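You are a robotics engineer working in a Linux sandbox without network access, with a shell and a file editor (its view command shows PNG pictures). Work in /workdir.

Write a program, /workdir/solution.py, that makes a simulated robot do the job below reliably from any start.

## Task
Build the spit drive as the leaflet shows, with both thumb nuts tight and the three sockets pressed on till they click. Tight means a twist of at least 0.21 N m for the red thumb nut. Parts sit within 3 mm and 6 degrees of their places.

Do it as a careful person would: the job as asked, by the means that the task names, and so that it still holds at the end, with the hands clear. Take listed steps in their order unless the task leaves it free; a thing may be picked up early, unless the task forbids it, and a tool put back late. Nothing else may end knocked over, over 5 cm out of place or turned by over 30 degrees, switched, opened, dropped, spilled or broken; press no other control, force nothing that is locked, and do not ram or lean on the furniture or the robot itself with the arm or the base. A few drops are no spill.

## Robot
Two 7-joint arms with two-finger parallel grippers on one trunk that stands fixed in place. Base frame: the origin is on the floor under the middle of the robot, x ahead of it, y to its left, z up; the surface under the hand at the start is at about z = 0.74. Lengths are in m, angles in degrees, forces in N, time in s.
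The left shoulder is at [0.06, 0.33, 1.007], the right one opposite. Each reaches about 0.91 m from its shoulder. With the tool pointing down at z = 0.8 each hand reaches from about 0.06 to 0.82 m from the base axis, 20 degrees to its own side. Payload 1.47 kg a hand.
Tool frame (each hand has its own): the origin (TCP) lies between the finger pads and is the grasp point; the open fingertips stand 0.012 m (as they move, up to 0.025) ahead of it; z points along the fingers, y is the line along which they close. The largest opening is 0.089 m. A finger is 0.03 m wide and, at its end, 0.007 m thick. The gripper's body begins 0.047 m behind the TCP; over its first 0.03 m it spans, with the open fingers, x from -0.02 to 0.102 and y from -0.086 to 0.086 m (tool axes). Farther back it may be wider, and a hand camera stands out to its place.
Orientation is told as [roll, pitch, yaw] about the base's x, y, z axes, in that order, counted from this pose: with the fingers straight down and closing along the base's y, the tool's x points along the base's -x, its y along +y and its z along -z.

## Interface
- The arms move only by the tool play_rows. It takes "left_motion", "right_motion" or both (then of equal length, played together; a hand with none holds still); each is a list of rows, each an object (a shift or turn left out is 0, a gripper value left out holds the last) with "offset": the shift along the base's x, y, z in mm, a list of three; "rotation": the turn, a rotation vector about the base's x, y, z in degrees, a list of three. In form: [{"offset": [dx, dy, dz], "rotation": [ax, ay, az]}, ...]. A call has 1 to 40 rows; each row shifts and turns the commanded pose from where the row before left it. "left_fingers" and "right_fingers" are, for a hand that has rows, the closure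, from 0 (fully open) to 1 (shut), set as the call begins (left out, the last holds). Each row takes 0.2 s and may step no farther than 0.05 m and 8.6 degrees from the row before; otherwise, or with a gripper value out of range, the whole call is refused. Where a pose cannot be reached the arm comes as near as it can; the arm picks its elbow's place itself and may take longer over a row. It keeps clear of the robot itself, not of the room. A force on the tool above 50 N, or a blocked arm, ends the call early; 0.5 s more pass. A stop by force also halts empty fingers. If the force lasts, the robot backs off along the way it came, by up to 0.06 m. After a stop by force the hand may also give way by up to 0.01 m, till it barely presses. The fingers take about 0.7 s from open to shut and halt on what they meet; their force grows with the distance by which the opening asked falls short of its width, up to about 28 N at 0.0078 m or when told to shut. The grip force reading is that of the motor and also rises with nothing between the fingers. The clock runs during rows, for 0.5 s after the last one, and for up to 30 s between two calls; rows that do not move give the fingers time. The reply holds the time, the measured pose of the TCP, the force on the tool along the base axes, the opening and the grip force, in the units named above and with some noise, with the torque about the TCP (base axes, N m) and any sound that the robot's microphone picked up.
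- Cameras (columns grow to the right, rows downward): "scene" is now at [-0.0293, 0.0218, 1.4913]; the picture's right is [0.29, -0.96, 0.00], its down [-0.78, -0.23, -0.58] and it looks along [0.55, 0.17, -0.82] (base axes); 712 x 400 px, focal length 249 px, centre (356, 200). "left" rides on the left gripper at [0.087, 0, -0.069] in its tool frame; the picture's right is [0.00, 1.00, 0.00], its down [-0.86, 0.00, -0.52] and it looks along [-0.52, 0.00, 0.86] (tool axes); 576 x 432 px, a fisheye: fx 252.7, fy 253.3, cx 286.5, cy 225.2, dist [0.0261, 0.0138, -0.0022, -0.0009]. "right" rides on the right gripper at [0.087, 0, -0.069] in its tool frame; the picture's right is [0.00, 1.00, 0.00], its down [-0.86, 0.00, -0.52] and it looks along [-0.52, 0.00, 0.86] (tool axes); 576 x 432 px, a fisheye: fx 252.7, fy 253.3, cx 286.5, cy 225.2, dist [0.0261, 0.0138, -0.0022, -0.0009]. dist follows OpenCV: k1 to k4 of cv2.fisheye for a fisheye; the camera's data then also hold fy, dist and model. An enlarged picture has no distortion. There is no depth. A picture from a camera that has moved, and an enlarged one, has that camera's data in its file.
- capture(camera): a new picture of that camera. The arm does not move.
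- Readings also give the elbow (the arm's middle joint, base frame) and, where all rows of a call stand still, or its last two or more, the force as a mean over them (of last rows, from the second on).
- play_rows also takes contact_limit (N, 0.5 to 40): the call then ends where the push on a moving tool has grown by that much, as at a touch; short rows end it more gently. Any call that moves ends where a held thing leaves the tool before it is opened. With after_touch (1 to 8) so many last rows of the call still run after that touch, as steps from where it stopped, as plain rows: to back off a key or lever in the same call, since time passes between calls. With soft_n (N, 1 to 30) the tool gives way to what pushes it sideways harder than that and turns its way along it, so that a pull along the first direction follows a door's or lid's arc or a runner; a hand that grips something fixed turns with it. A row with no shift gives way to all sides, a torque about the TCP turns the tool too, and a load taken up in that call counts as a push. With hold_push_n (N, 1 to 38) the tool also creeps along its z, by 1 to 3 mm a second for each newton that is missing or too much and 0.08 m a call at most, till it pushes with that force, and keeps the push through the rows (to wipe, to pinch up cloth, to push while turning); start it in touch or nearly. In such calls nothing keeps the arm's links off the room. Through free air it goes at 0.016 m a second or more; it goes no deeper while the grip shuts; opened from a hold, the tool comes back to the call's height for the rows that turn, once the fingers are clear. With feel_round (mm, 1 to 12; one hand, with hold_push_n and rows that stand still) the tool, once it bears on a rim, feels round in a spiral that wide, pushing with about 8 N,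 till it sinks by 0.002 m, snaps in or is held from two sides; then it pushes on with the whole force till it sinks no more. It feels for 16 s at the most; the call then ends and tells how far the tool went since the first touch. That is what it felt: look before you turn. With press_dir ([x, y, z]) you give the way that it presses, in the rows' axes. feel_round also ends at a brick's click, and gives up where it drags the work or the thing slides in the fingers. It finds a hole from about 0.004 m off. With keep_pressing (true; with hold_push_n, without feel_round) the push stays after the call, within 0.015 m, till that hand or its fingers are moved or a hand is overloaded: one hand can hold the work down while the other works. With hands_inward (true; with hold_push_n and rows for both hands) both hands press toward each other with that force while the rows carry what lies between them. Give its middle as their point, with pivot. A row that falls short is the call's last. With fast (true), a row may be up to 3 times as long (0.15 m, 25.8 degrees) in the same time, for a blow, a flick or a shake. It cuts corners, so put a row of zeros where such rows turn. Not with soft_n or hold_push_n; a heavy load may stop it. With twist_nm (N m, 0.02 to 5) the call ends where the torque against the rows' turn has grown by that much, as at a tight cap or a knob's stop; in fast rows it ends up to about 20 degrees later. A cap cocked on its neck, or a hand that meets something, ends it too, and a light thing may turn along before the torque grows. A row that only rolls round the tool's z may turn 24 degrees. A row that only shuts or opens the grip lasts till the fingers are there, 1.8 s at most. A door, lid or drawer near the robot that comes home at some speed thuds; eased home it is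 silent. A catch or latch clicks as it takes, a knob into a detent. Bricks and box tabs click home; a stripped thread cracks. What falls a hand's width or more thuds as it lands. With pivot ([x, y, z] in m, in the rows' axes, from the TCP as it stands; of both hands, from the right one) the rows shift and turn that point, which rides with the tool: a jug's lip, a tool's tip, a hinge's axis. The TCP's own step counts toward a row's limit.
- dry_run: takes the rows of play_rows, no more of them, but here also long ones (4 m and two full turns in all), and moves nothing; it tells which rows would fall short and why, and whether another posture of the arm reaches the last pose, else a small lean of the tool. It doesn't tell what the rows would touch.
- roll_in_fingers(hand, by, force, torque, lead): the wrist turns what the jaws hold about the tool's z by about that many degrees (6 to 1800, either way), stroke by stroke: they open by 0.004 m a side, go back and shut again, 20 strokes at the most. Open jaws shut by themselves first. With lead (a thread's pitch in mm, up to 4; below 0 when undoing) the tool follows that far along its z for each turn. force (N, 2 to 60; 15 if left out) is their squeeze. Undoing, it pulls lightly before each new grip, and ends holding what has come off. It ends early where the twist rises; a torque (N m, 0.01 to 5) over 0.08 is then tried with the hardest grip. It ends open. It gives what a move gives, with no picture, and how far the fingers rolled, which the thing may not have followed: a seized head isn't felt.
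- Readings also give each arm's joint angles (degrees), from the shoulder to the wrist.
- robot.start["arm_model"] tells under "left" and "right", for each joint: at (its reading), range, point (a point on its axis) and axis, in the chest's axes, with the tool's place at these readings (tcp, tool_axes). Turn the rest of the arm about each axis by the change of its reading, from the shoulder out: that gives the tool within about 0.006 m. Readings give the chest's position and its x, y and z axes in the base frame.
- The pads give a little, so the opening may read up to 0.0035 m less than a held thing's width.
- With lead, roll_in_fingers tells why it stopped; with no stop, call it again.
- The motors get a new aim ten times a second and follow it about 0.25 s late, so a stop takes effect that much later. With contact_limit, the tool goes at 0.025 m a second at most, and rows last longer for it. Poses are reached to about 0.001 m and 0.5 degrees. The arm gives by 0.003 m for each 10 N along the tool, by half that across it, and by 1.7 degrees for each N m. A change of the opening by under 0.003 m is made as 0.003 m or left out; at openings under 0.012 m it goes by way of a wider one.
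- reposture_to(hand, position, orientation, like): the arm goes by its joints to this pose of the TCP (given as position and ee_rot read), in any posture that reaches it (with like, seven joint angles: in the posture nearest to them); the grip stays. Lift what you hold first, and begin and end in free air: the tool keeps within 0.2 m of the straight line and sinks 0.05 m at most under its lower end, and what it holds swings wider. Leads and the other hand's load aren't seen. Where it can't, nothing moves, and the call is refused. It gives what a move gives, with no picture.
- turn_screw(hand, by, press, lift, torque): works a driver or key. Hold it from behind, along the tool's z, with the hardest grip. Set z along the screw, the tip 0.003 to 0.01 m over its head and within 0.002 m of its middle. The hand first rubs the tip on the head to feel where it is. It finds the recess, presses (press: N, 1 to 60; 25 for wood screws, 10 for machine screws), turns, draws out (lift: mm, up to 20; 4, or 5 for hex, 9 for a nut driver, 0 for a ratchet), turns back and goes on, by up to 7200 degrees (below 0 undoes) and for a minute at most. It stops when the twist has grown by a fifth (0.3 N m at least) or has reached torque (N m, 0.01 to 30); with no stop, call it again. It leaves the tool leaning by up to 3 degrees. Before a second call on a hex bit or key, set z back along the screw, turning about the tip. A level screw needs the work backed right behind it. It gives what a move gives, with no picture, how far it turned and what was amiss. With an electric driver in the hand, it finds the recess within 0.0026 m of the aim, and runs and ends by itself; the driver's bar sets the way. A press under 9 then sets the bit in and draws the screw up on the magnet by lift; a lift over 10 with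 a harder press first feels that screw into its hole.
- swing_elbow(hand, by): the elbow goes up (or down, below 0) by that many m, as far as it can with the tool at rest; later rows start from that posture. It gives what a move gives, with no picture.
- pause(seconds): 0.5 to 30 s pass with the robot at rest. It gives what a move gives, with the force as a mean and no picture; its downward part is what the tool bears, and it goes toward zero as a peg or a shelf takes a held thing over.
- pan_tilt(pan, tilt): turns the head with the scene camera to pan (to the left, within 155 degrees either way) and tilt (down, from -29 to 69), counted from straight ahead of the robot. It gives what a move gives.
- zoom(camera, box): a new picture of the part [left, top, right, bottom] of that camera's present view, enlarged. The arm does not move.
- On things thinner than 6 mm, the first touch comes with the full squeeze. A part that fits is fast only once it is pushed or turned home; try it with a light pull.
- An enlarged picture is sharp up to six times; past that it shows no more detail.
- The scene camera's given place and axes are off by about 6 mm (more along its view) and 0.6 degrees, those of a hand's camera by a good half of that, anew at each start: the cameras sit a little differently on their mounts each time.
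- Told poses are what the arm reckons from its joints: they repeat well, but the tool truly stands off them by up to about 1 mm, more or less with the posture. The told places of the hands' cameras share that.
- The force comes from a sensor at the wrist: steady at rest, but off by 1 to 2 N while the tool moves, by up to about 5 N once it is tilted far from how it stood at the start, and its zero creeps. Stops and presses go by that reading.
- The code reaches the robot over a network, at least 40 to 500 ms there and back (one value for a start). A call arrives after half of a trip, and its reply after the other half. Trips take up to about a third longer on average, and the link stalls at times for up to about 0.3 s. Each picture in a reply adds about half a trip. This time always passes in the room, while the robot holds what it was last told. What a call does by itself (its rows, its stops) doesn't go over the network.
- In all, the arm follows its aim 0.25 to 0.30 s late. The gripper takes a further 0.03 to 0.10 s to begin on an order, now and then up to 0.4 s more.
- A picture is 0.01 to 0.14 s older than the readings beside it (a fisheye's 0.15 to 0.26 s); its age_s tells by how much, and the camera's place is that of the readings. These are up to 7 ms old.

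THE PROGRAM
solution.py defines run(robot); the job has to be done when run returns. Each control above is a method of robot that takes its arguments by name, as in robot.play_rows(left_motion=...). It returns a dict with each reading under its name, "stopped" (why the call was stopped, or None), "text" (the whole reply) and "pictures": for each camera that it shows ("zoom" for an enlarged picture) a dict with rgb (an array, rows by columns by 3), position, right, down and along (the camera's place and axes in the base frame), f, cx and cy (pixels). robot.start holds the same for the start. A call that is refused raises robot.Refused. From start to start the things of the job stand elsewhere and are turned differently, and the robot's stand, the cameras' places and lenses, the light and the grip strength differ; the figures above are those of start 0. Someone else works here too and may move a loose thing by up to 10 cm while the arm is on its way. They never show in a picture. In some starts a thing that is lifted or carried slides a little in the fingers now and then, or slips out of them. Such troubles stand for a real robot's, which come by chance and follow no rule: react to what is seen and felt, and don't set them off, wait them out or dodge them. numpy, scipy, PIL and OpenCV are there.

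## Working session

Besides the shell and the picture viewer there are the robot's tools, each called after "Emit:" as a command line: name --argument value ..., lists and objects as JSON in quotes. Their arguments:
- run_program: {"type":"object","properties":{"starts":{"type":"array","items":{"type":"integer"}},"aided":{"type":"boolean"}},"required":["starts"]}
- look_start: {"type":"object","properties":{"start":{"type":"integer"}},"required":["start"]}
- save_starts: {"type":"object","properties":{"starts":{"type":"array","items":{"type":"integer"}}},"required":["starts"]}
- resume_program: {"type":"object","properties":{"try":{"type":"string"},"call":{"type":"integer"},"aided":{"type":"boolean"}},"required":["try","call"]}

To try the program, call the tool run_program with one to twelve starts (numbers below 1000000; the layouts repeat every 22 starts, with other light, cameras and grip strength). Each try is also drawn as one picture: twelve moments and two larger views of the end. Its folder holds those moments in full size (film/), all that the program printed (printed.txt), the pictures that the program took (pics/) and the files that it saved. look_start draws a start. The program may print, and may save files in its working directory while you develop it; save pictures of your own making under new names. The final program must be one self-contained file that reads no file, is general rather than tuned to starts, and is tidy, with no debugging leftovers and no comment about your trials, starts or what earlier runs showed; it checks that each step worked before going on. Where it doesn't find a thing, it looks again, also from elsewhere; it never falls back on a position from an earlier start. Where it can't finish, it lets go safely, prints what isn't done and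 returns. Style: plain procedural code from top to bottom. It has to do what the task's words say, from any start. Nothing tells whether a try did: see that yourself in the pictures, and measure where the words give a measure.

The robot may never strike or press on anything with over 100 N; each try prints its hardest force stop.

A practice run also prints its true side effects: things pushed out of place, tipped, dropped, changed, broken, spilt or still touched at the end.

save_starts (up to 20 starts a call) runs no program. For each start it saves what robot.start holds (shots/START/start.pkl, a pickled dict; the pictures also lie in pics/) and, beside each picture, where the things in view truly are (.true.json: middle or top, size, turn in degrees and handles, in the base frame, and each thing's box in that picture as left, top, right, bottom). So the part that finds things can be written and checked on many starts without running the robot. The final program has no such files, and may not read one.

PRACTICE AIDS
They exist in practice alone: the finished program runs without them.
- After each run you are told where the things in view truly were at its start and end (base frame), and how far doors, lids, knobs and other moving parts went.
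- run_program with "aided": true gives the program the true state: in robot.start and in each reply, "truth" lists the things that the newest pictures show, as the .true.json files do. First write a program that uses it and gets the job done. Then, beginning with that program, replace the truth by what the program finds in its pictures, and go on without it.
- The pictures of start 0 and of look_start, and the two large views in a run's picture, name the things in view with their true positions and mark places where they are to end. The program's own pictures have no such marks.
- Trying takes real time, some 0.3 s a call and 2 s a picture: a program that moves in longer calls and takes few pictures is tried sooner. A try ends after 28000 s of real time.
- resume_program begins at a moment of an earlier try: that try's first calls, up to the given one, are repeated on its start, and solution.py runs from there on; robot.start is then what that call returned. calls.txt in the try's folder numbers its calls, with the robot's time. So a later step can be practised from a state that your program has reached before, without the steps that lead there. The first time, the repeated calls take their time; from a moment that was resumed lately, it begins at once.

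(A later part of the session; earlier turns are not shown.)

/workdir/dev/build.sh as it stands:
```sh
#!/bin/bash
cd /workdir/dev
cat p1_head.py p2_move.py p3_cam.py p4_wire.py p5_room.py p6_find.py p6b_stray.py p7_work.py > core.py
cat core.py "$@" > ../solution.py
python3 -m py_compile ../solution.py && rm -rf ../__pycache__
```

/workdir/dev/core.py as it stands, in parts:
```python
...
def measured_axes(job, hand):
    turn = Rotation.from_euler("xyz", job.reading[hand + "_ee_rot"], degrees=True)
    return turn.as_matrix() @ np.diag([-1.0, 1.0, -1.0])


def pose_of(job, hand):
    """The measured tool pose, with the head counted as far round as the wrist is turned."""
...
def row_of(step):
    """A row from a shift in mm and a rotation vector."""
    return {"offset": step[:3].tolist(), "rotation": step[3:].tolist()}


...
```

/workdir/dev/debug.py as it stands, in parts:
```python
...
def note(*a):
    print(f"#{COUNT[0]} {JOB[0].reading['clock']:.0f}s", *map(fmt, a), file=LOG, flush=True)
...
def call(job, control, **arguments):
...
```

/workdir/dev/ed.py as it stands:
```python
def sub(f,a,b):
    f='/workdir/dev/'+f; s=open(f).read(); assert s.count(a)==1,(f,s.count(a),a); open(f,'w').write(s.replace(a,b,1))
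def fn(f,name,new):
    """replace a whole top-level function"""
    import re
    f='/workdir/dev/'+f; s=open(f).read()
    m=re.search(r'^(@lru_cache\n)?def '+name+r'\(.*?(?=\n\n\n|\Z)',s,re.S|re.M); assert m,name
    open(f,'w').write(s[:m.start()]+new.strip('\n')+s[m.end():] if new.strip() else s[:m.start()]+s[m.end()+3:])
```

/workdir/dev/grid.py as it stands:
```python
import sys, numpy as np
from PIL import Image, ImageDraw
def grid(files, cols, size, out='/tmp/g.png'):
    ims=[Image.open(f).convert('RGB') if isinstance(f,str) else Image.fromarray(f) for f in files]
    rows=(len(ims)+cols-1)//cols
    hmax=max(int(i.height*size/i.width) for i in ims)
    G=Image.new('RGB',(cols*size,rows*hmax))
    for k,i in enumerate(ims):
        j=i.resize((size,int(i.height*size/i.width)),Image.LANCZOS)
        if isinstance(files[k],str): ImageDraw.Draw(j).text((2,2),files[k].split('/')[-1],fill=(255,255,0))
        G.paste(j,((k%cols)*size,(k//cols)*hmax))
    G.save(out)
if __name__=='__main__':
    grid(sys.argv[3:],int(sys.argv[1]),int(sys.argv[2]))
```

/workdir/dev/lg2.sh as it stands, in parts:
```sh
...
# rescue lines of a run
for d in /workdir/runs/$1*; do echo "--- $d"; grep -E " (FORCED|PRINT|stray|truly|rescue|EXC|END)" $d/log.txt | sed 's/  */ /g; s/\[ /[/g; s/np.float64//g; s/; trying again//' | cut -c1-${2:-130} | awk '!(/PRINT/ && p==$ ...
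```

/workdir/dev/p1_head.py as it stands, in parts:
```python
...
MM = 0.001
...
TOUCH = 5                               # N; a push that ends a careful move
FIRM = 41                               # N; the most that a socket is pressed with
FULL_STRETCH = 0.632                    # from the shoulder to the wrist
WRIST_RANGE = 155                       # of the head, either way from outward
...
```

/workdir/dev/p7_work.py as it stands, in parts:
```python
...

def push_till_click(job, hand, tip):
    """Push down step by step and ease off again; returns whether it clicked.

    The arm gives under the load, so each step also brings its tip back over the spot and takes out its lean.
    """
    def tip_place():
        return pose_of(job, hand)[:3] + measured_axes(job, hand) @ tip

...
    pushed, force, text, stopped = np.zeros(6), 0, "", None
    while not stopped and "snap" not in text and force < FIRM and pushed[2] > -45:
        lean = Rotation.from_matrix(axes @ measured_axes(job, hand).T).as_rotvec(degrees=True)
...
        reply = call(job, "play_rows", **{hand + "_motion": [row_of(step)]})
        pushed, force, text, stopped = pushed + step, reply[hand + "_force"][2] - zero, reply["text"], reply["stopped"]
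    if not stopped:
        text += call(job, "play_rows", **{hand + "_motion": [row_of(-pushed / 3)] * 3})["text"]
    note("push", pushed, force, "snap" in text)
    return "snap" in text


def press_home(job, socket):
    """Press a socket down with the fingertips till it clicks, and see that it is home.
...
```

```bash
cd /workdir; awk -F'[# ]' '$2>=327 && $2<=340' runs/048_start21/log.txt | sed 's/  */ /g; s/\[ /[/g; s/np.float64//g; s/ J \[[^]]*\]//' | cut -c1-210; echo; awk -F'[# ]' '$2>=156 && $2<=179' runs/048_start111/log.txt | sed 's/  */ /g; s/\[ /[/g; s/np.float64//g' | cut -c1-290
```

```text
#327 858s . play r 2 {'right_fingers': 0.87} [474.6 -40.1 909.7 34.9 0.1] F [-0.2, 0.2, 0.8] w 0.01 
#328 858s . play r 1 {'contact_limit': 5} [474.6 -40.1 909.7 34.8 0.1] F [-0.3, 0.4, 0.8] w 0.01 
#329 859s . play r 1 {'contact_limit': 5} [475.9 -39.7 909.7 34.9 -0.7] F [-0.4, 0.1, 0.6] w 0.01 
#330 860s . play r 1 {'contact_limit': 5} [475.2 -40.8 910.7 34.9 0.1] F [-0.4, 0.2, 0.8] w 0.01 
#331 862s . play r 1 {'contact_limit': 5} [474.9 -40.2 887.9 34.9 0. ] F [-0.6, -0.3, 1.2] w 0.01 ['stopped in row 1 (right hand): the force on the tool changed by as much as was asked; the commanded pose now l
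#332 863s . play r 1 {} [475.3 -39.7 888. 34.9 0.1] F [-1.6, -0.5, 6.3] w 0.01 
#333 864s . play r 1 {} [475.5 -39.6 886.9 34.9 0.2] F [-1.7, -0.4, 8.8] w 0.01 
#334 864s . play r 1 {} [475.4 -39.4 886.1 34.9 0.3] F [-2.0, -1.8, 13.0] w 0.01 
#335 865s . play r 1 {} [475.1 -39.9 885.1 34.9 0.2] F [-3.2, -1.5, 17.2] w 0.01 
#336 866s . play r 1 {} [475.1 -40.2 882.3 35. 0.1] F [-2.1, -1.4, 14.1] w 0.01 ['heard: snap']
#337 867s . play r 3 {} [474.8 -40.4 887.9 35. -0. ] F [-0.3, 0.1, 1.0] w 0.01 
#337 867s push [-1.27 -1.333 -13.5 -0.029 0.565 0. ] 12.90 True
#337 867s press 5.61 True
#338 868s . play r 3 {} [474.4 -40.7 910.1 34.9 0.1] F [-0.5, -0.3, 0.7] w 0.01 
#339 870s . play r 3 {'right_fingers': 0.33} [475.3 -39.4 909.9 34.9 0. ] F [-0.3, -0.3, 0.4] w 0.06 
#340 870s seat socket [0.7 1. 2.9] 0.89 0.95 [0.656 1.031 2.875] 0.95
#340 870s == move_part socket 0

#156 276s . play r 25 {'right_fingers': 0.33} [249.6 327.9 909.3 72. 4. ] F [-0.2, -0.2, -0.3] w 0.06 J [-75 -61 115 60 54 82 -20] 
#157 276s measure sleeve [-0.3 0.3 0. ] 0.80
#157 276s parts ba(291,-100,1.00) th(600,-273,0.92) so(537,-254,0.90) so(593,-412,0.88) th(323,-439,0.61) so(414,-133,0.68) sl(250,329,0.80) sl(367,165,0.91)
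#157 276s plan sleeve 6 right [0.25 0.329 0.772 72. 4. ] [0.476 0.137 0.822 84.026 4. ] 8.67 
#158 278s . play r 1 {'right_fingers': 0.67} [250.5 329. 910.6 72. 4.1] F [-0.1, -0.2, 0.0] w 0.03 J [-76 -61 115 60 54 82 -20] 
#159 280s . play r 3 {} [251. 329.6 828.5 71.9 4. ] F [-0.4, -0.1, 0.7] w 0.03 J [-97 -50 166 69 12 59 -4] 
#160 281s . play r 2 {'contact_limit': 5} [250.9 329.2 828. 71.9 3.9] F [-0.3, 0.1, 0.5] w 0.03 J [-97 -50 166 69 12 59 -4] 
#160 281s PRINT something is in the fingers' way to the sleeve; trying again
#161 283s . play r 5 {} [250.4 328.5 909.9 71.9 3.9] F [0.0, -0.1, -0.3] w 0.03 J [-90 -48 152 62 21 71 -8] 
#162 288s . play r 23 {} [250.7 -559.3 1050.1 -20. -0.1] F [0.0, 0.0, -0.2] w 0.03 J [-131 83 138 128 -50 121 32] 
#163 292s . repo r 0 {'hand': 'right'} [250.3 -560.4 1049.9 -19.8 -0.1] F [-0.2, -0.4, -0.3] w 0.03 J [-48 -36 -2 135 -1 81 -29] 
#163 292s == move_part sleeve 50
#164 295s . play l 9 {'left_fingers': 0.33} [250.1 330.1 909.9 48.1 0. ] F [0.2, 0.1, 0.2] w 0.06 J [-34 -71 30 169 29 80 20] 
#165 295s measure sleeve [-0.525 -0.525 0. ] 0.79
#165 295s parts ba(291,-100,1.00) th(600,-273,0.92) so(537,-254,0.90) so(593,-412,0.88) th(323,-439,0.61) so(414,-133,0.68) sl(367,165,0.91) sl(250,329,0.79)
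#165 295s plan sleeve 6 left [0.25 0.329 0.771 48. 0. ] [0.476 0.137 0.821 90.026 0. ] 5.25 
#166 297s . play l 1 {'left_fingers': 0.67} [250.4 328.5 909.9 48. -0.1] F [0.2, -0.1, 0.3] w 0.03 J [-34 -70 31 168 29 80 20] 
#167 299s . play l 3 {} [249.2 328.5 827.5 48. 0.3] F [-0.1, -0.4, 0.7] w 0.03 J [-15 -57 25 181 25 56 32] 
#168 300s . play l 2 {'contact_limit': 5} [249.1 328.4 826.3 48. 0.3] F [0.2, 0.1, 0.1] w 0.03 J [-15 -56 25 181 25 55 32] 
#168 300s PRINT something is in the fingers' way to the sleeve; trying again
#169 301s . play l 5 {} [249.5 328.5 909.7 48. -0.1] F [0.4, -0.1, 0.3] w 0.03 J [-19 -65 18 170 17 75 32] 
#170 303s . play l 7 {} [250. 559.8 1049.9 19.9 0.3] F [0.0, -0.1, 0.2] w 0.03 J [-29 -38 -16 135 -10 82 -20] 
#171 305s . repo l 0 {'hand': 'left'} [249.5 560.1 1050.3 20. -0.1] F [0.0, 0.0, 0.5] w 0.03 J [-48 -36 -2 135 -1 81 -29] 
#171 305s == move_part sleeve -50
#172 308s . play l 11 {'left_fingers': 0.33} [249.4 328.9 909.8 -47.9 -4. ] F [0.2, 0.1, -0.2] w 0.06 J [-12 -60 14 168 10 74 -56] 
#173 308s measure sleeve [0. -0.15 0. ] 0.81
#173 308s parts ba(291,-100,1.00) th(600,-273,0.92) so(537,-254,0.90) so(593,-412,0.88) th(323,-439,0.61) so(414,-133,0.68) sl(367,165,0.91) sl(250,328,0.81)
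#173 308s plan sleeve 6 left [0.25 0.328 0.772 -48. -4. ] [0.475 0.137 0.822 -90.161 -4. ] 6.33 
#174 310s . play l 1 {'left_fingers': 0.67} [250.6 328. 910.1 -47.9 -4. ] F [0.4, 0.2, 0.1] w 0.03 J [-12 -60 15 168 10 74 -55] 
#175 312s . play l 3 {} [249.5 328.4 827.7 -48.4 -4. ] F [0.4, -0.2, -0.1] w 0.03 J [-9 -50 18 179 13 54 -54] 
#176 316s . play l 2 {'contact_limit': 5} [250.9 328.5 772.1 -47.7 -3.9] F [0.5, 0.5, -0.3] w 0.03 J [48 -52 -67 177 -66 57 -3] 
#177 317s . play l 1 {'contact_limit': 5} [249. 328.4 772.2 -48.3 -3.8] F [0.4, 0.0, 0.2] w 0.03 J [47 -52 -67 178 -66 57 -4] 
#178 318s . play l 1 {'contact_limit': 5} [250.3 328.2 772.3 -47.8 -3.8] F [0.1, 0.0, 0.6] w 0.03 J [48 -52 -68 177 -66 57 -3] 
#179 319s . play l 1 {'left_fingers': 1.0} [250.7 328.1 772.3 -47.8 -4.1] F [0.4, 0.2, 0.3] w 0.02 J [48 -52 -68 177 -66 57 -3] 
```

```bash
cd /workdir; ls runs/047_start20/pics | grep png | tail -26 | tr '\n' ' '; python3 dev/grid.py 6 210 $(ls runs/047_start20/pics/*.png | tail -24); sed -n 300,422p runs/047_start20/calls.txt | awk '{printf "%s:%s:%s ", $1, $2, substr($4,1,4)}'
```

```text
236_zoom.png 245_zoom.png 256_zoom.png 260_zoom.png 270_zoom.png 278_zoom.png 295_zoom.png 299_zoom.png 308_zoom.png 318_zoom.png 328_zoom.png 330_zoom.png 340_zoom.png 348_zoom.png 369_zoom.png 373_zoom.png 379_zoom.png 389_zoom.png 395_zoom.png 403_zoom.png 412_zoom.png 431_zoom.png 435_zoom.png 444_zoom.png 455_zoom.png 470_zoom.png 300:861.7:play 301:863.2:play 302:863.4:zoom 303:868.1:play 304:869.3:repo 305:873.0:play 306:873.9:play 307:874.8:play 308:875.7:play 309:877.6:play 310:878.5:play 311:879.4:play 312:880.3:play 313:881.2:play 314:882.1:play 315:883.0:play 316:883.9:play 317:884.8:play 318:885.7:play 319:887.0:play 320:888.4:play 321:889.7:play 322:889.9:zoom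 323:894.8:play 324:896.5:repo 325:899.7:play 326:899.9:zoom 327:902.0:play 328:903.3:play 329:906.2:play 330:907.5:play 331:914.9:play 332:915.0:zoom 333:917.2:play 334:918.3:play 335:919.2:play 336:920.5:play 337:922.2:play 338:923.4:play 339:925.1:play 340:926.7:play 341:928.2:play 342:928.3:zoom 343:930.0:play 344:934.5:play 345:936.5:repo 346:941.4:play 347:941.6:zoom 348:943.2:play 349:945.6:play 350:946.6:play 351:947.5:play 352:948.4:play 353:949.5:play 354:951.3:play 355:951.5:zoom 356:953.7:play 357:954.7:play 358:955.6:play 359:957.0:play 360:958.7:play 361:975.7:play 362:977.2:play 363:978.7:play 364:978.9:zoom 365:980.5:play 366:984.7:play 367:985.6:repo 368:989.3:play 369:990.2:play 370:992.3:play 371:993.2:play 372:994.1:play 373:995.0:play 374:995.9:play 375:996.8:play 376:997.7:play 377:998.6:play 378:999.5:play 379:1000.8:play 380:1002.1:play 381:1003.4:play 382:1003.6:zoom 383:1008.0:play 384:1008.9:repo 385:1012.5:play 386:1012.7:zoom 387:1014.2:play 388:1015.5:play 389:1018.4:play 390:1019.3:play 391:1020.2:play 392:1021.1:play 393:1022.2:play 394:1028.4:play 395:1028.5:zoom 396:1030.8:play 397:1031.8:play 398:1032.8:play 399:1033.7:play 400:1035.0:play 401:1036.7:play 402:1037.9:play 403:1039.0:play 404:1040.5:play 405:1040.7:zoom 406:1042.9:play 407:1044.9:play 408:1045.8:play 409:1046.7:play 410:1047.6:play 411:1048.5:play 412:1049.4:play 413:1050.4:play 414:1051.5:play 415:1052.4:play 416:1053.3:play 417:1054.4:play 418:1055.7:play 419:1057.0:play 420:1057.2:zoom 421:1061.6:play 422:1063.6:repo 
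```

View /tmp/g.png

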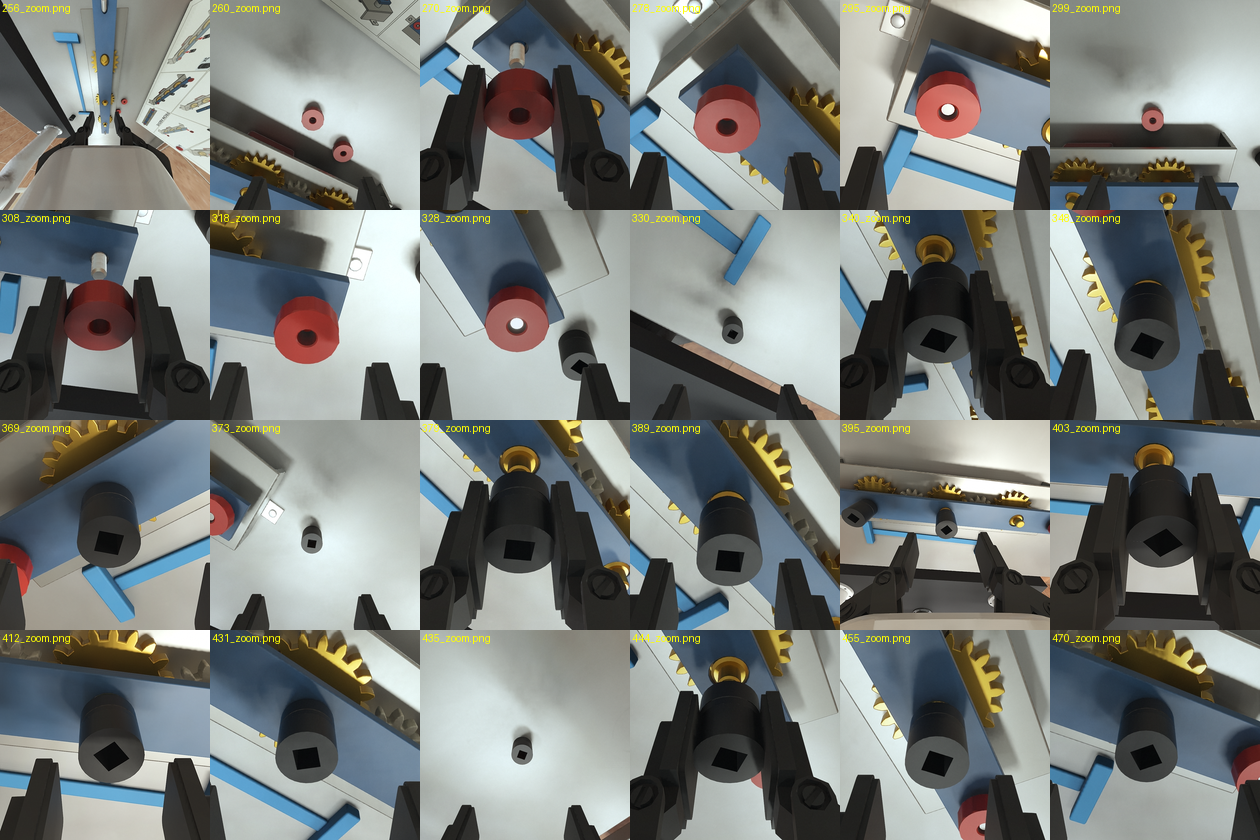

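```bash
cd /workdir/dev; cat > tidy3.py <<'EOF'
from ed import *
fn('p7_work.py','push_till_click','''
def push_till_click(job, hand, tip):
    """Push down step by step, past the click onto the seat, and ease off again; returns whether it clicked.

    The arm gives under the load, so each step also brings its tip back over the spot and takes out its lean.
    """
    def tip_place():
        return pose_of(job, hand)[:3] + measured_axes(job, hand) @ tip

    aim, axes, zero = tip_place(), measured_axes(job, hand), job.reading[hand + "_force"][2]
    pushed, force, text, stopped = np.zeros(6), 0, "", None
    while not stopped and force < (SEATED if "snap" in text else FIRM) and pushed[2] > -45:
        lean = Rotation.from_matrix(axes @ measured_axes(job, hand).T).as_rotvec(degrees=True)
        step = np.r_[0.6 * (aim - tip_place())[:2] / MM, -3 if force < 12 else -1.5, 0.6 * lean[:2], 0]
        reply = call(job, "play_rows", **{hand + "_motion": [row_of(step)]})
        pushed, text, stopped = pushed + step, text + reply["text"], reply["stopped"]
        force = reply[hand + "_force"][2] - zero
    if not stopped:
        text += call(job, "play_rows", **{hand + "_motion": [row_of(-pushed / 3)] * 3})["text"]
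    note("push", pushed, force, "snap" in text)
    return "snap" in text
''')
sub('p1_head.py','''FIRM = 41                               # N; the most that a socket is pressed with
''','''FIRM, SEATED = 41, 22                   # N; the most that a socket is pressed with, and the least after its click
''')
EOF
python3 tidy3.py; ./build.sh debug.py
```

```text
(no output)
```

Emit:
run_program --starts '[118,119,120,121,122,123,124,125,126,127,128,129]' --aided true

```text
start 118: the program ran to its end; ended at 1349 s after 552 calls; force stops 0; side effects: none; picture: runs/049_start118/film.png
truly, at the start (base frame, m): large brass gear middle [0.623, 0.276, 0.763], turned -46.0 degrees; large brass gear middle [0.607, 0.488, 0.763], turned 17.0 degrees; large brass gear middle [0.406, 0.276, 0.763], turned -137.0 degrees; small white gear middle [0.645, -0.349, 0.752], turned 63.0 degrees; spacer sleeve middle [0.515, 0.466, 0.753], turned -105.0 degrees; small white gear middle [0.642, -0.222, 0.752], turned -30.0 degrees; spacer sleeve middle [0.383, 0.034, 0.753], turned -129.0 degrees; blue bearing bar middle [0.485, -0.031, 0.758], turned -91.0 degrees; red thumb nut middle [0.377, -0.325, 0.749], turned -2.0 degrees; red thumb nut middle [0.553, -0.525, 0.749], turned 85.0 degrees; black spit socket middle [0.466, -0.297, 0.756], turned 92.0 degrees; black spit socket middle [0.691, -0.471, 0.756], turned -157.0 degrees; black spit socket middle [0.534, -0.357, 0.756], turned 148.0 degrees; bar rest middle [0.485, -0.031, 0.747], turned -91.0 degrees
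truly, at the end (base frame, m): large brass gear middle [0.575, 0.123, 0.813], turned -53.0 degrees; large brass gear middle [0.575, -0.103, 0.813], turned -38.0 degrees; large brass gear middle [0.575, 0.01, 0.813], turned -160.0 degrees; small white gear middle [0.575, -0.047, 0.802], turned 75.0 degrees; spacer sleeve middle [0.575, 0.187, 0.803], turned -175.0 degrees; small white gear middle [0.575, 0.066, 0.802], turned 14.0 degrees; spacer sleeve middle [0.576, -0.168, 0.803], turned -87.0 degrees; blue bearing bar middle [0.575, 0.01, 0.82], turned -90.0 degrees; red thumb nut middle [0.575, 0.188, 0.833], turned 1.0 degrees; red thumb nut middle [0.575, -0.168, 0.833], turned 123.0 degrees; black spit socket middle [0.575, 0.123, 0.841], turned 90.0 degrees; black spit socket middle [0.575, -0.103, 0.841], turned 180.0 degrees; black spit socket middle [0.575, 0.01, 0.841], turned 180.0 degrees
the fingers did not get the brass gear; trying again
the brass gear is not where it was; trying again
the brass gear slipped out of the fingers; trying again
the white gear slipped out of the fingers; trying again
no thumb nut is where one seemed to be; trying again
The spit drive is built.

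start 119: the program ran to its end; ended at 1039 s after 446 calls; force stops 0; side effects: none; picture: runs/049_start119/film.png
truly, at the start (base frame, m): large brass gear middle [0.543, 0.525, 0.763], turned -55.0 degrees; large brass gear middle [0.732, 0.392, 0.763], turned 71.0 degrees; large brass gear middle [0.518, 0.333, 0.763], turned 156.0 degrees; small white gear middle [0.727, -0.057, 0.752], turned 98.0 degrees; spacer sleeve middle [0.582, 0.427, 0.753], turned 175.0 degrees; small white gear middle [0.456, -0.174, 0.752], turned -109.0 degrees; spacer sleeve middle [0.459, 0.522, 0.753], turned 177.0 degrees; blue bearing bar middle [0.518, 0.071, 0.758], turned -83.0 degrees; red thumb nut middle [0.657, -0.174, 0.749], turned -174.0 degrees; red thumb nut middle [0.583, -0.311, 0.749], turned -155.0 degrees; black spit socket middle [0.54, -0.237, 0.756], turned -82.0 degrees; black spit socket middle [0.616, -0.386, 0.756], turned -7.0 degrees; black spit socket middle [0.405, 0.075, 0.756], turned -69.0 degrees; bar rest middle [0.518, 0.071, 0.747], turned -83.0 degrees
truly, at the end (base frame, m): large brass gear middle [0.625, 0.223, 0.813], turned -72.0 degrees; large brass gear middle [0.625, 0.11, 0.813], turned 54.0 degrees; large brass gear middle [0.625, -0.003, 0.813], turned 127.0 degrees; small white gear middle [0.625, 0.166, 0.802], turned 105.0 degrees; spacer sleeve middle [0.624, -0.068, 0.803], turned -70.0 degrees; small white gear middle [0.625, 0.053, 0.802], turned -104.0 degrees; spacer sleeve middle [0.625, 0.287, 0.803], turned -114.0 degrees; blue bearing bar middle [0.625, 0.11, 0.82], turned -90.0 degrees; red thumb nut middle [0.625, 0.288, 0.833], turned -137.0 degrees; red thumb nut middle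 [0.625, -0.068, 0.833], turned -125.0 degrees; black spit socket middle [0.625, 0.11, 0.841], turned -90.0 degrees; black spit socket middle [0.625, -0.003, 0.841], turned -3.0 degrees; black spit socket middle [0.625, 0.223, 0.841], turned -90.0 degrees
the sleeve slipped out of the fingers; trying again
Standing a stray sleeve where a hand can take it.
The spit drive is built.

start 120: the program ran to its end; ended at 1341 s after 497 calls; force stops 1, the hardest at 50 N; side effects: none; picture: runs/049_start120/film.png
truly, at the start (base frame, m): large brass gear middle [0.509, 0.282, 0.763], turned 159.0 degrees; large brass gear middle [0.661, 0.379, 0.763], turned -144.0 degrees; large brass gear middle [0.682, 0.071, 0.763], turned -112.0 degrees; small white gear middle [0.637, -0.301, 0.752], turned -125.0 degrees; spacer sleeve middle [0.543, 0.38, 0.753], turned -3.0 degrees; small white gear middle [0.39, -0.284, 0.752], turned -11.0 degrees; spacer sleeve middle [0.409, 0.371, 0.753], turned -117.0 degrees; blue bearing bar middle [0.49, -0.028, 0.758], turned -99.0 degrees; red thumb nut middle [0.667, -0.47, 0.749], turned 129.0 degrees; red thumb nut middle [0.667, -0.173, 0.749], turned -44.0 degrees; black spit socket middle [0.543, -0.34, 0.756], turned 177.0 degrees; black spit socket middle [0.543, -0.273, 0.756], turned -109.0 degrees; black spit socket middle [0.752, -0.385, 0.756], turned -116.0 degrees; bar rest middle [0.49, -0.028, 0.747], turned -99.0 degrees
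truly, at the end (base frame, m): large brass gear middle [0.575, 0.01, 0.813], turned 145.0 degrees; large brass gear middle [0.575, 0.123, 0.813], turned -144.0 degrees; large brass gear middle [0.575, -0.103, 0.813], turned -125.0 degrees; small white gear middle [0.575, -0.047, 0.802], turned -108.0 degrees; spacer sleeve middle [0.575, 0.188, 0.803], turned -104.0 degrees; small white gear middle [0.575, 0.067, 0.802], turned 15.0 degrees; spacer sleeve middle [0.575, -0.169, 0.803], turned 173.0 degrees; blue bearing bar middle [0.574, 0.01, 0.82], turned -90.0 degrees; red thumb nut middle [0.575, -0.168, 0.833], turned 159.0 degrees; red thumb nut middle [0.575, 0.188, 0.833], turned -10.0 degrees; black spit socket middle [0.575, 0.01, 0.841], turned 0.0 degrees; black spit socket middle [0.575, 0.123, 0.841], turned -91.0 degrees; black spit socket middle [0.575, -0.103, 0.841], turned -89.0 degrees
the brass gear slipped out of the fingers; trying again
the socket slipped out of the fingers; trying again
Standing a stray socket where a hand can take it.
The spit drive is built.

start 121: the program ran to its end; ended at 1032 s after 381 calls; force stops 0; side effects: none; picture: runs/049_start121/film.png
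truly, at the start (base frame, m): large brass gear middle [0.582, 0.209, 0.763], turned 130.0 degrees; large brass gear middle [0.517, 0.596, 0.763], turned -85.0 degrees; large brass gear middle [0.331, 0.529, 0.763], turned -139.0 degrees; small white gear middle [0.552, -0.077, 0.752], turned 118.0 degrees; spacer sleeve middle [0.567, 0.45, 0.753], turned -161.0 degrees; small white gear middle [0.384, -0.217, 0.752], turned -30.0 degrees; spacer sleeve middle [0.318, 0.353, 0.753], turned 147.0 degrees; blue bearing bar middle [0.289, 0.099, 0.758], turned -89.0 degrees; red thumb nut middle [0.586, 0.081, 0.749], turned 10.0 degrees; red thumb nut middle [0.402, -0.355, 0.749], turned 39.0 degrees; black spit socket middle [0.379, -0.132, 0.756], turned -14.0 degrees; black spit socket middle [0.636, -0.142, 0.756], turned 132.0 degrees; black spit socket middle [0.403, -0.037, 0.756], turned -123.0 degrees; bar rest middle [0.289, 0.099, 0.747], turned -89.0 degrees; leaflet middle [0.78, 0.156, 0.873], turned -96.0 degrees
truly, at the end (base frame, m): large brass gear middle [0.475, 0.047, 0.813], turned 128.0 degrees; large brass gear middle [0.475, 0.273, 0.813], turned -108.0 degrees; large brass gear middle [0.475, 0.16, 0.813], turned 178.0 degrees; small white gear middle [0.475, 0.217, 0.802], turned 136.0 degrees; spacer sleeve middle [0.475, 0.338, 0.803], turned -82.0 degrees; small white gear middle [0.475, 0.103, 0.802], turned -16.0 degrees; spacer sleeve middle [0.475, -0.018, 0.803], turned 54.0 degrees; blue bearing bar middle [0.475, 0.161, 0.82], turned -90.0 degrees; red thumb nut middle [0.475, 0.338, 0.833], turned 39.0 degrees; red thumb nut middle [0.475, -0.018, 0.833], turned 81.0 degrees; black spit socket middle [0.475, 0.16, 0.841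], turned 0.0 degrees; black spit socket middle [0.475, 0.047, 0.841], turned -176.0 degrees; black spit socket middle [0.475, 0.273, 0.841], turned -90.0 degrees
The spit drive is built.

start 122: the program ran to its end; ended at 929 s after 407 calls; force stops 1, the hardest at 50 N; side effects: none; picture: runs/049_start122/film.png
truly, at the start (base frame, m): large brass gear middle [0.618, 0.482, 0.763], turned 68.0 degrees; large brass gear middle [0.71, 0.186, 0.763], turned 34.0 degrees; large brass gear middle [0.596, 0.323, 0.763], turned 111.0 degrees; small white gear middle [0.768, 0.032, 0.752], turned -116.0 degrees; spacer sleeve middle [0.734, 0.32, 0.753], turned 82.0 degrees; small white gear middle [0.67, -0.347, 0.752], turned -31.0 degrees; spacer sleeve middle [0.525, 0.024, 0.753], turned 100.0 degrees; blue bearing bar middle [0.454, -0.077, 0.758], turned -90.0 degrees; red thumb nut middle [0.702, -0.178, 0.749], turned -93.0 degrees; red thumb nut middle [0.492, -0.335, 0.749], turned 60.0 degrees; black spit socket middle [0.51, -0.394, 0.756], turned 2.0 degrees; black spit socket middle [0.553, -0.487, 0.756], turned 34.0 degrees; black spit socket middle [0.854, -0.274, 0.756], turned 105.0 degrees; bar rest middle [0.454, -0.077, 0.747], turned -90.0 degrees
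truly, at the end (base frame, m): large brass gear middle [0.625, 0.123, 0.813], turned 38.0 degrees; large brass gear middle [0.625, -0.104, 0.813], turned -106.0 degrees; large brass gear middle [0.625, 0.01, 0.813], turned 92.0 degrees; small white gear middle [0.625, 0.066, 0.802], turned -109.0 degrees; spacer sleeve middle [0.625, 0.187, 0.803], turned -8.0 degrees; small white gear middle [0.625, -0.047, 0.802], turned -17.0 degrees; spacer sleeve middle [0.625, -0.168, 0.803], turned 150.0 degrees; blue bearing bar middle [0.625, 0.01, 0.82], turned -90.0 degrees; red thumb nut middle [0.625, 0.188, 0.833], turned -33.0 degrees; red thumb nut middle [0.625, -0.168, 0.833], turned 62.0 degrees; black spit socket middle [0.625, 0.01, 0.841], turned 0.0 degrees; black spit socket middle [0.625, -0.104, 0.841], turned 90.0 degrees; black spit socket middle [0.625, 0.123, 0.841], turned 90.0 degrees
The spit drive is built.

start 123: the program ran to its end; ended at 385 s after 213 calls; force stops 0; side effects: none; picture: runs/049_start123/film.png
truly, at the start (base frame, m): large brass gear middle [0.578, 0.093, 0.763], turned -76.0 degrees; large brass gear middle [0.5, 0.307, 0.763], turned -53.0 degrees; large brass gear middle [0.374, 0.167, 0.763], turned -177.0 degrees; small white gear middle [0.569, -0.173, 0.752], turned 109.0 degrees; spacer sleeve middle [0.285, 0.17, 0.753], turned 94.0 degrees; small white gear middle [0.416, -0.386, 0.752], turned -161.0 degrees; spacer sleeve middle [0.354, 0.296, 0.753], turned 30.0 degrees; blue bearing bar middle [0.332, -0.093, 0.758], turned -95.0 degrees; red thumb nut middle [0.622, -0.369, 0.749], turned -149.0 degrees; red thumb nut middle [0.522, -0.258, 0.749], turned -34.0 degrees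; black spit socket middle [0.243, -0.058, 0.756], turned 66.0 degrees; black spit socket middle [0.623, -0.289, 0.756], turned -82.0 degrees; black spit socket middle [0.507, -0.377, 0.756], turned -112.0 degrees; leaflet middle [0.76, 0.05, 0.873], turned -94.0 degrees; bar rest middle [0.332, -0.093, 0.747], turned -95.0 degrees
truly, at the end (base frame, m): 
the sleeve slipped out of the fingers; trying again
Standing a stray sleeve where a hand can take it.
the right hand was stopped on its way: the arm does not reach there; trying again
the right hand was stopped on its way: the arm does not reach there; trying again
the right hand was stopped on its way: the arm does not reach there; trying again
the right hand was stopped on its way: the arm does not reach there; trying again
the right hand was stopped on its way: the arm does not reach there; trying again
the right hand was stopped on its way: the arm does not reach there; trying again
the right hand was stopped on its way: the arm does not reach there; trying again
the right hand was stopped on its way: the arm does not reach there; trying again
the right hand was stopped on its way: the arm does not reach there; trying again
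the right hand was stopped on its way: the arm does not reach there; trying again
the right hand was stopped on its way: the arm does not reach there; trying again
the right hand was stopped on its way: the arm does not reach there; trying again
the right hand was stopped on its way: the arm does not reach there; trying again
the right hand was stopped on its way: the arm does not reach there; trying again
Giving up: the right hand was stopped on its way: the arm does not reach there.
Not done: sleeve, bar, thumb nut, socket

start 124: the program ran to its end; ended at 1023 s after 409 calls; force stops 0; side effects: none; picture: runs/049_start124/film.png
truly, at the start (base frame, m): large brass gear middle [0.726, 0.081, 0.763], turned 3.0 degrees; large brass gear middle [0.7, 0.327, 0.763], turned -96.0 degrees; large brass gear middle [0.579, 0.28, 0.763], turned 104.0 degrees; small white gear middle [0.452, -0.377, 0.752], turned -58.0 degrees; spacer sleeve middle [0.644, 0.417, 0.753], turned 8.0 degrees; small white gear middle [0.836, -0.338, 0.752], turned 11.0 degrees; spacer sleeve middle [0.464, 0.247, 0.753], turned -66.0 degrees; blue bearing bar middle [0.467, 0.007, 0.758], turned -91.0 degrees; red thumb nut middle [0.738, -0.457, 0.749], turned -98.0 degrees; red thumb nut middle [0.709, -0.065, 0.749], turned 84.0 degrees; black spit socket middle [0.541, -0.179, 0.756], turned 14.0 degrees; black spit socket middle [0.405, -0.186, 0.756], turned -175.0 degrees; black spit socket middle [0.627, -0.46, 0.756], turned 160.0 degrees; bar rest middle [0.467, 0.007, 0.747], turned -91.0 degrees
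truly, at the end (base frame, m): large brass gear middle [0.625, -0.103, 0.813], turned -1.0 degrees; large brass gear middle [0.625, 0.123, 0.813], turned -108.0 degrees; large brass gear middle [0.625, 0.01, 0.813], turned 91.0 degrees; small white gear middle [0.625, -0.047, 0.802], turned -45.0 degrees; spacer sleeve middle [0.625, 0.188, 0.803], turned -88.0 degrees; small white gear middle [0.625, 0.066, 0.802], turned 15.0 degrees; spacer sleeve middle [0.625, -0.168, 0.803], turned -28.0 degrees; blue bearing bar middle [0.625, 0.01, 0.82], turned -90.0 degrees; red thumb nut middle [0.625, -0.168, 0.833], turned -70.0 degrees; red thumb nut middle [0.625, 0.188, 0.833], turned 143.0 degrees; black spit socket middle [0.625, 0.123, 0.841], turned 0.0 degrees; black spit socket middle [0.625, 0.01, 0.841], turned -180.0 degrees; black spit socket middle [0.625, -0.103, 0.841], turned -180.0 degrees
the fingers did not get the white gear; trying again
the white gear is not where it was; trying again
The spit drive is built.

start 125: the program ran to its end; ended at 1228 s after 510 calls; force stops 0; side effects: none; picture: runs/049_start125/film.png
truly, at the start (base frame, m): large brass gear middle [0.685, 0.341, 0.763], turned -144.0 degrees; large brass gear middle [0.703, 0.516, 0.763], turned 26.0 degrees; large brass gear middle [0.555, 0.363, 0.763], turned 93.0 degrees; small white gear middle [0.358, -0.221, 0.752], turned 110.0 degrees; spacer sleeve middle [0.556, 0.445, 0.753], turned -171.0 degrees; small white gear middle [0.558, -0.241, 0.752], turned -100.0 degrees; spacer sleeve middle [0.436, 0.432, 0.753], turned 126.0 degrees; blue bearing bar middle [0.456, 0.125, 0.758], turned -91.0 degrees; red thumb nut middle [0.37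, -0.058, 0.749], turned 115.0 degrees; red thumb nut middle [0.664, -0.171, 0.749], turned 27.0 degrees; black spit socket middle [0.721, -0.372, 0.756], turned -151.0 degrees; black spit socket middle [0.48, -0.394, 0.756], turned 15.0 degrees; black spit socket middle [0.378, -0.369, 0.756], turned -87.0 degrees; bar rest middle [0.456, 0.125, 0.747], turned -91.0 degrees
truly, at the end (base frame, m): large brass gear middle [0.575, -0.053, 0.813], turned -162.0 degrees; large brass gear middle [0.575, 0.173, 0.813], turned -1.0 degrees; large brass gear middle [0.575, 0.06, 0.813], turned 71.0 degrees; small white gear middle [0.575, 0.117, 0.802], turned 136.0 degrees; spacer sleeve middle [0.575, 0.238, 0.803], turned 83.0 degrees; small white gear middle [0.575, 0.003, 0.802], turned -103.0 degrees; spacer sleeve middle [0.575, -0.118, 0.803], turned 77.0 degrees; blue bearing bar middle [0.574, 0.06, 0.82], turned -90.0 degrees; red thumb nut middle [0.575, 0.238, 0.833], turned 159.0 degrees; red thumb nut middle [0.575, -0.118, 0.833], turned 38.0 degrees; black spit socket middle [0.575, 0.06, 0.841], turned -90.0 degrees; black spit socket middle [0.575, -0.053, 0.841], turned 90.0 degrees; black spit socket middle [0.575, 0.173, 0.841], turned -91.0 degrees
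the brass gear slipped out of the fingers; trying again
the fingers did not get the sleeve; trying again
the sleeve is not where it was; trying again
the socket slipped out of the fingers; trying again
Standing a stray socket where a hand can take it.
The spit drive is built.

start 126: the program ran to its end; ended at 1126 s after 471 calls; force stops 0; side effects: none; picture: runs/049_start126/film.png
truly, at the start (base frame, m): large brass gear middle [0.654, 0.224, 0.763], turned 6.0 degrees; large brass gear middle [0.661, 0.332, 0.763], turned -4.0 degrees; large brass gear middle [0.591, 0.467, 0.763], turned -163.0 degrees; small white gear middle [0.596, -0.31, 0.752], turned 109.0 degrees; spacer sleeve middle [0.401, 0.319, 0.753], turned -138.0 degrees; small white gear middle [0.729, -0.266, 0.752], turned 83.0 degrees; spacer sleeve middle [0.528, 0.386, 0.753], turned -111.0 degrees; blue bearing bar middle [0.49, 0.088, 0.758], turned -94.0 degrees; red thumb nut middle [0.363, -0.123, 0.749], turned 25.0 degrees; red thumb nut middle [0.594, -0.392, 0.749], turned 43.0 degrees; black spit socket middle [0.684, -0.021, 0.756], turned -141.0 degrees; black spit socket middle [0.666, -0.092, 0.756], turned 80.0 degrees; black spit socket middle [0.532, -0.177, 0.756], turned -167.0 degrees; bar rest middle [0.49, 0.088, 0.747], turned -94.0 degrees
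truly, at the end (base frame, m): large brass gear middle [0.575, -0.003, 0.813], turned -89.0 degrees; large brass gear middle [0.575, 0.11, 0.813], turned -15.0 degrees; large brass gear middle [0.575, 0.223, 0.813], turned 180.0 degrees; small white gear middle [0.575, 0.054, 0.802], turned 133.0 degrees; spacer sleeve middle [0.575, -0.068, 0.803], turned -105.0 degrees; small white gear middle [0.575, 0.167, 0.802], turned 133.0 degrees; spacer sleeve middle [0.575, 0.288, 0.803], turned -70.0 degrees; blue bearing bar middle [0.575, 0.11, 0.82], turned -90.0 degrees; red thumb nut middle [0.575, 0.288, 0.833], turned 74.0 degrees; red thumb nut middle [0.575, -0.068, 0.833], turned 73.0 degrees; black spit socket middle [0.575, 0.223, 0.841], turned -90.0 degrees; black spit socket middle [0.575, 0.11, 0.841], turned 91.0 degrees; black spit socket middle [0.575, -0.003, 0.841], turned 179.0 degrees
the sleeve slipped out of the fingers; trying again
the socket slipped out of the fingers; trying again
The spit drive is built.

start 127: the program ran to its end; ended at 1060 s after 453 calls; force stops 0; side effects: none; picture: runs/049_start127/film.png
truly, at the start (base frame, m): large brass gear middle [0.722, 0.433, 0.763], turned -119.0 degrees; large brass gear middle [0.59, 0.555, 0.763], turned 32.0 degrees; large brass gear middle [0.776, 0.041, 0.763], turned -96.0 degrees; small white gear middle [0.652, -0.236, 0.752], turned -158.0 degrees; spacer sleeve middle [0.589, 0.347, 0.753], turned 67.0 degrees; small white gear middle [0.784, -0.104, 0.752], turned -143.0 degrees; spacer sleeve middle [0.728, 0.519, 0.753], turned -145.0 degrees; blue bearing bar middle [0.491, 0.132, 0.758], turned -89.0 degrees; red thumb nut middle [0.531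, -0.17, 0.749], turned 28.0 degrees; red thumb nut middle [0.734, -0.258, 0.749], turned 82.0 degrees; black spit socket middle [0.597, 0.04, 0.756], turned 87.0 degrees; black spit socket middle [0.454, -0.121, 0.756], turned 103.0 degrees; black spit socket middle [0.632, -0.346, 0.756], turned -50.0 degrees; bar rest middle [0.491, 0.132, 0.747], turned -89.0 degrees
truly, at the end (base frame, m): large brass gear middle [0.675, 0.11, 0.813], turned -143.0 degrees; large brass gear middle [0.675, 0.223, 0.813], turned 20.0 degrees; large brass gear middle [0.675, -0.003, 0.813], turned -70.0 degrees; small white gear middle [0.675, 0.054, 0.802], turned -137.0 degrees; spacer sleeve middle [0.675, -0.068, 0.803], turned -4.0 degrees; small white gear middle [0.675, 0.166, 0.802], turned -108.0 degrees; spacer sleeve middle [0.675, 0.288, 0.803], turned -69.0 degrees; blue bearing bar middle [0.676, 0.11, 0.82], turned -90.0 degrees; red thumb nut middle [0.675, 0.288, 0.833], turned 73.0 degrees; red thumb nut middle [0.675, -0.068, 0.833], turned 106.0 degrees; black spit socket middle [0.675, 0.223, 0.841], turned 89.0 degrees; black spit socket middle [0.675, 0.11, 0.841], turned 90.0 degrees; black spit socket middle [0.675, -0.004, 0.841], turned 0.0 degrees
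the brass gear slipped out of the fingers; trying again
the fingers did not get the socket; trying again
the socket is not where it was; trying again
The spit drive is built.

start 128: the program ran to its end; ended at 1008 s after 394 calls; force stops 1, the hardest at 50 N; side effects: none; picture: runs/049_start128/film.png
truly, at the start (base frame, m): large brass gear middle [0.769, 0.424, 0.763], turned 96.0 degrees; large brass gear middle [0.87, 0.518, 0.763], turned 97.0 degrees; large brass gear middle [0.577, 0.427, 0.763], turned -79.0 degrees; small white gear middle [0.536, -0.368, 0.752], turned -147.0 degrees; spacer sleeve middle [0.456, 0.339, 0.753], turned -70.0 degrees; small white gear middle [0.587, -0.166, 0.752], turned 159.0 degrees; spacer sleeve middle [0.6, 0.134, 0.753], turned -28.0 degrees; blue bearing bar middle [0.522, 0.165, 0.758], turned -89.0 degrees; red thumb nut middle [0.666, -0.243, 0.749], turned 82.0 degrees; black spit socket middle [0.466, -0.178, 0.756], turned 143.0 degrees; black spit socket middle [0.737, -0.118, 0.756], turned -136.0 degrees; black spit socket middle [0.571, -0.3, 0.756], turned 160.0 degrees; bar rest middle [0.522, 0.165, 0.747], turned -89.0 degrees
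truly, at the end (base frame, m): large brass gear middle [0.675, 0.047, 0.813], turned 71.0 degrees; large brass gear middle [0.675, 0.273, 0.813], turned 89.0 degrees; large brass gear middle [0.675, 0.16, 0.813], turned -109.0 degrees; small white gear middle [0.675, 0.104, 0.802], turned -135.0 degrees; spacer sleeve middle [0.675, 0.338, 0.803], turned -143.0 degrees; small white gear middle [0.675, 0.217, 0.802], turned -165.0 degrees; spacer sleeve middle [0.675, -0.018, 0.803], turned 12.0 degrees; blue bearing bar middle [0.676, 0.16, 0.82], turned -90.0 degrees; red thumb nut middle [0.675, 0.338, 0.833], turned 108.0 degrees; red thumb nut middle [0.675, -0.018, 0.833], turned 108.0 degrees; black spit socket middle [0.675, 0.16, 0.841], turned 180.0 degrees; black spit socket middle [0.675, 0.273, 0.841], turned -91.0 degrees; black spit socket middle [0.675, 0.047, 0.841], turned -179.0 degrees
The spit drive is built.

start 129: the program ran to its end; ended at 931 s after 363 calls; force stops 1, the hardest at 50 N; side effects: none; picture: runs/049_start129/film.png
truly, at the start (base frame, m): large brass gear middle [0.569, 0.288, 0.763], turned -112.0 degrees; large brass gear middle [0.359, 0.577, 0.763], turned -27.0 degrees; large brass gear middle [0.363, 0.427, 0.763], turned 2.0 degrees; small white gear middle [0.554, 0.077, 0.752], turned 1.0 degrees; spacer sleeve middle [0.531, 0.483, 0.753], turned -18.0 degrees; small white gear middle [0.398, -0.082, 0.752], turned 144.0 degrees; spacer sleeve middle [0.398, 0.141, 0.753], turned 29.0 degrees; blue bearing bar middle [0.308, 0.177, 0.758], turned -92.0 degrees; red thumb nut middle [0.608, -0.069, 0.749], turned -43.0 degrees; red thumb nut middle [0.427, -0.357, 0.749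], turned 139.0 degrees; black spit socket middle [0.283, -0.092, 0.756], turned -69.0 degrees; black spit socket middle [0.653, -0.144, 0.756], turned 73.0 degrees; black spit socket middle [0.303, -0.324, 0.756], turned -173.0 degrees; bar rest middle [0.308, 0.177, 0.747], turned -92.0 degrees; leaflet middle [0.791, 0.138, 0.873], turned -97.0 degrees
truly, at the end (base frame, m): large brass gear middle [0.475, 0.047, 0.813], turned -125.0 degrees; large brass gear middle [0.475, 0.273, 0.813], turned -53.0 degrees; large brass gear middle [0.475, 0.16, 0.813], turned -19.0 degrees; small white gear middle [0.475, 0.216, 0.802], turned -15.0 degrees; spacer sleeve middle [0.475, 0.338, 0.803], turned 54.0 degrees; small white gear middle [0.475, 0.103, 0.802], turned 136.0 degrees; spacer sleeve middle [0.475, -0.018, 0.803], turned -66.0 degrees; blue bearing bar middle [0.474, 0.16, 0.82], turned -90.0 degrees; red thumb nut middle [0.475, 0.338, 0.833], turned -6.0 degrees; red thumb nut middle [0.475, -0.018, 0.833], turned -172.0 degrees; black spit socket middle [0.475, 0.273, 0.841], turned -1.0 degrees; black spit socket middle [0.475, 0.16, 0.841], turned 89.0 degrees; black spit socket middle [0.475, 0.047, 0.841], turned 179.0 degrees
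The spit drive is built.
```

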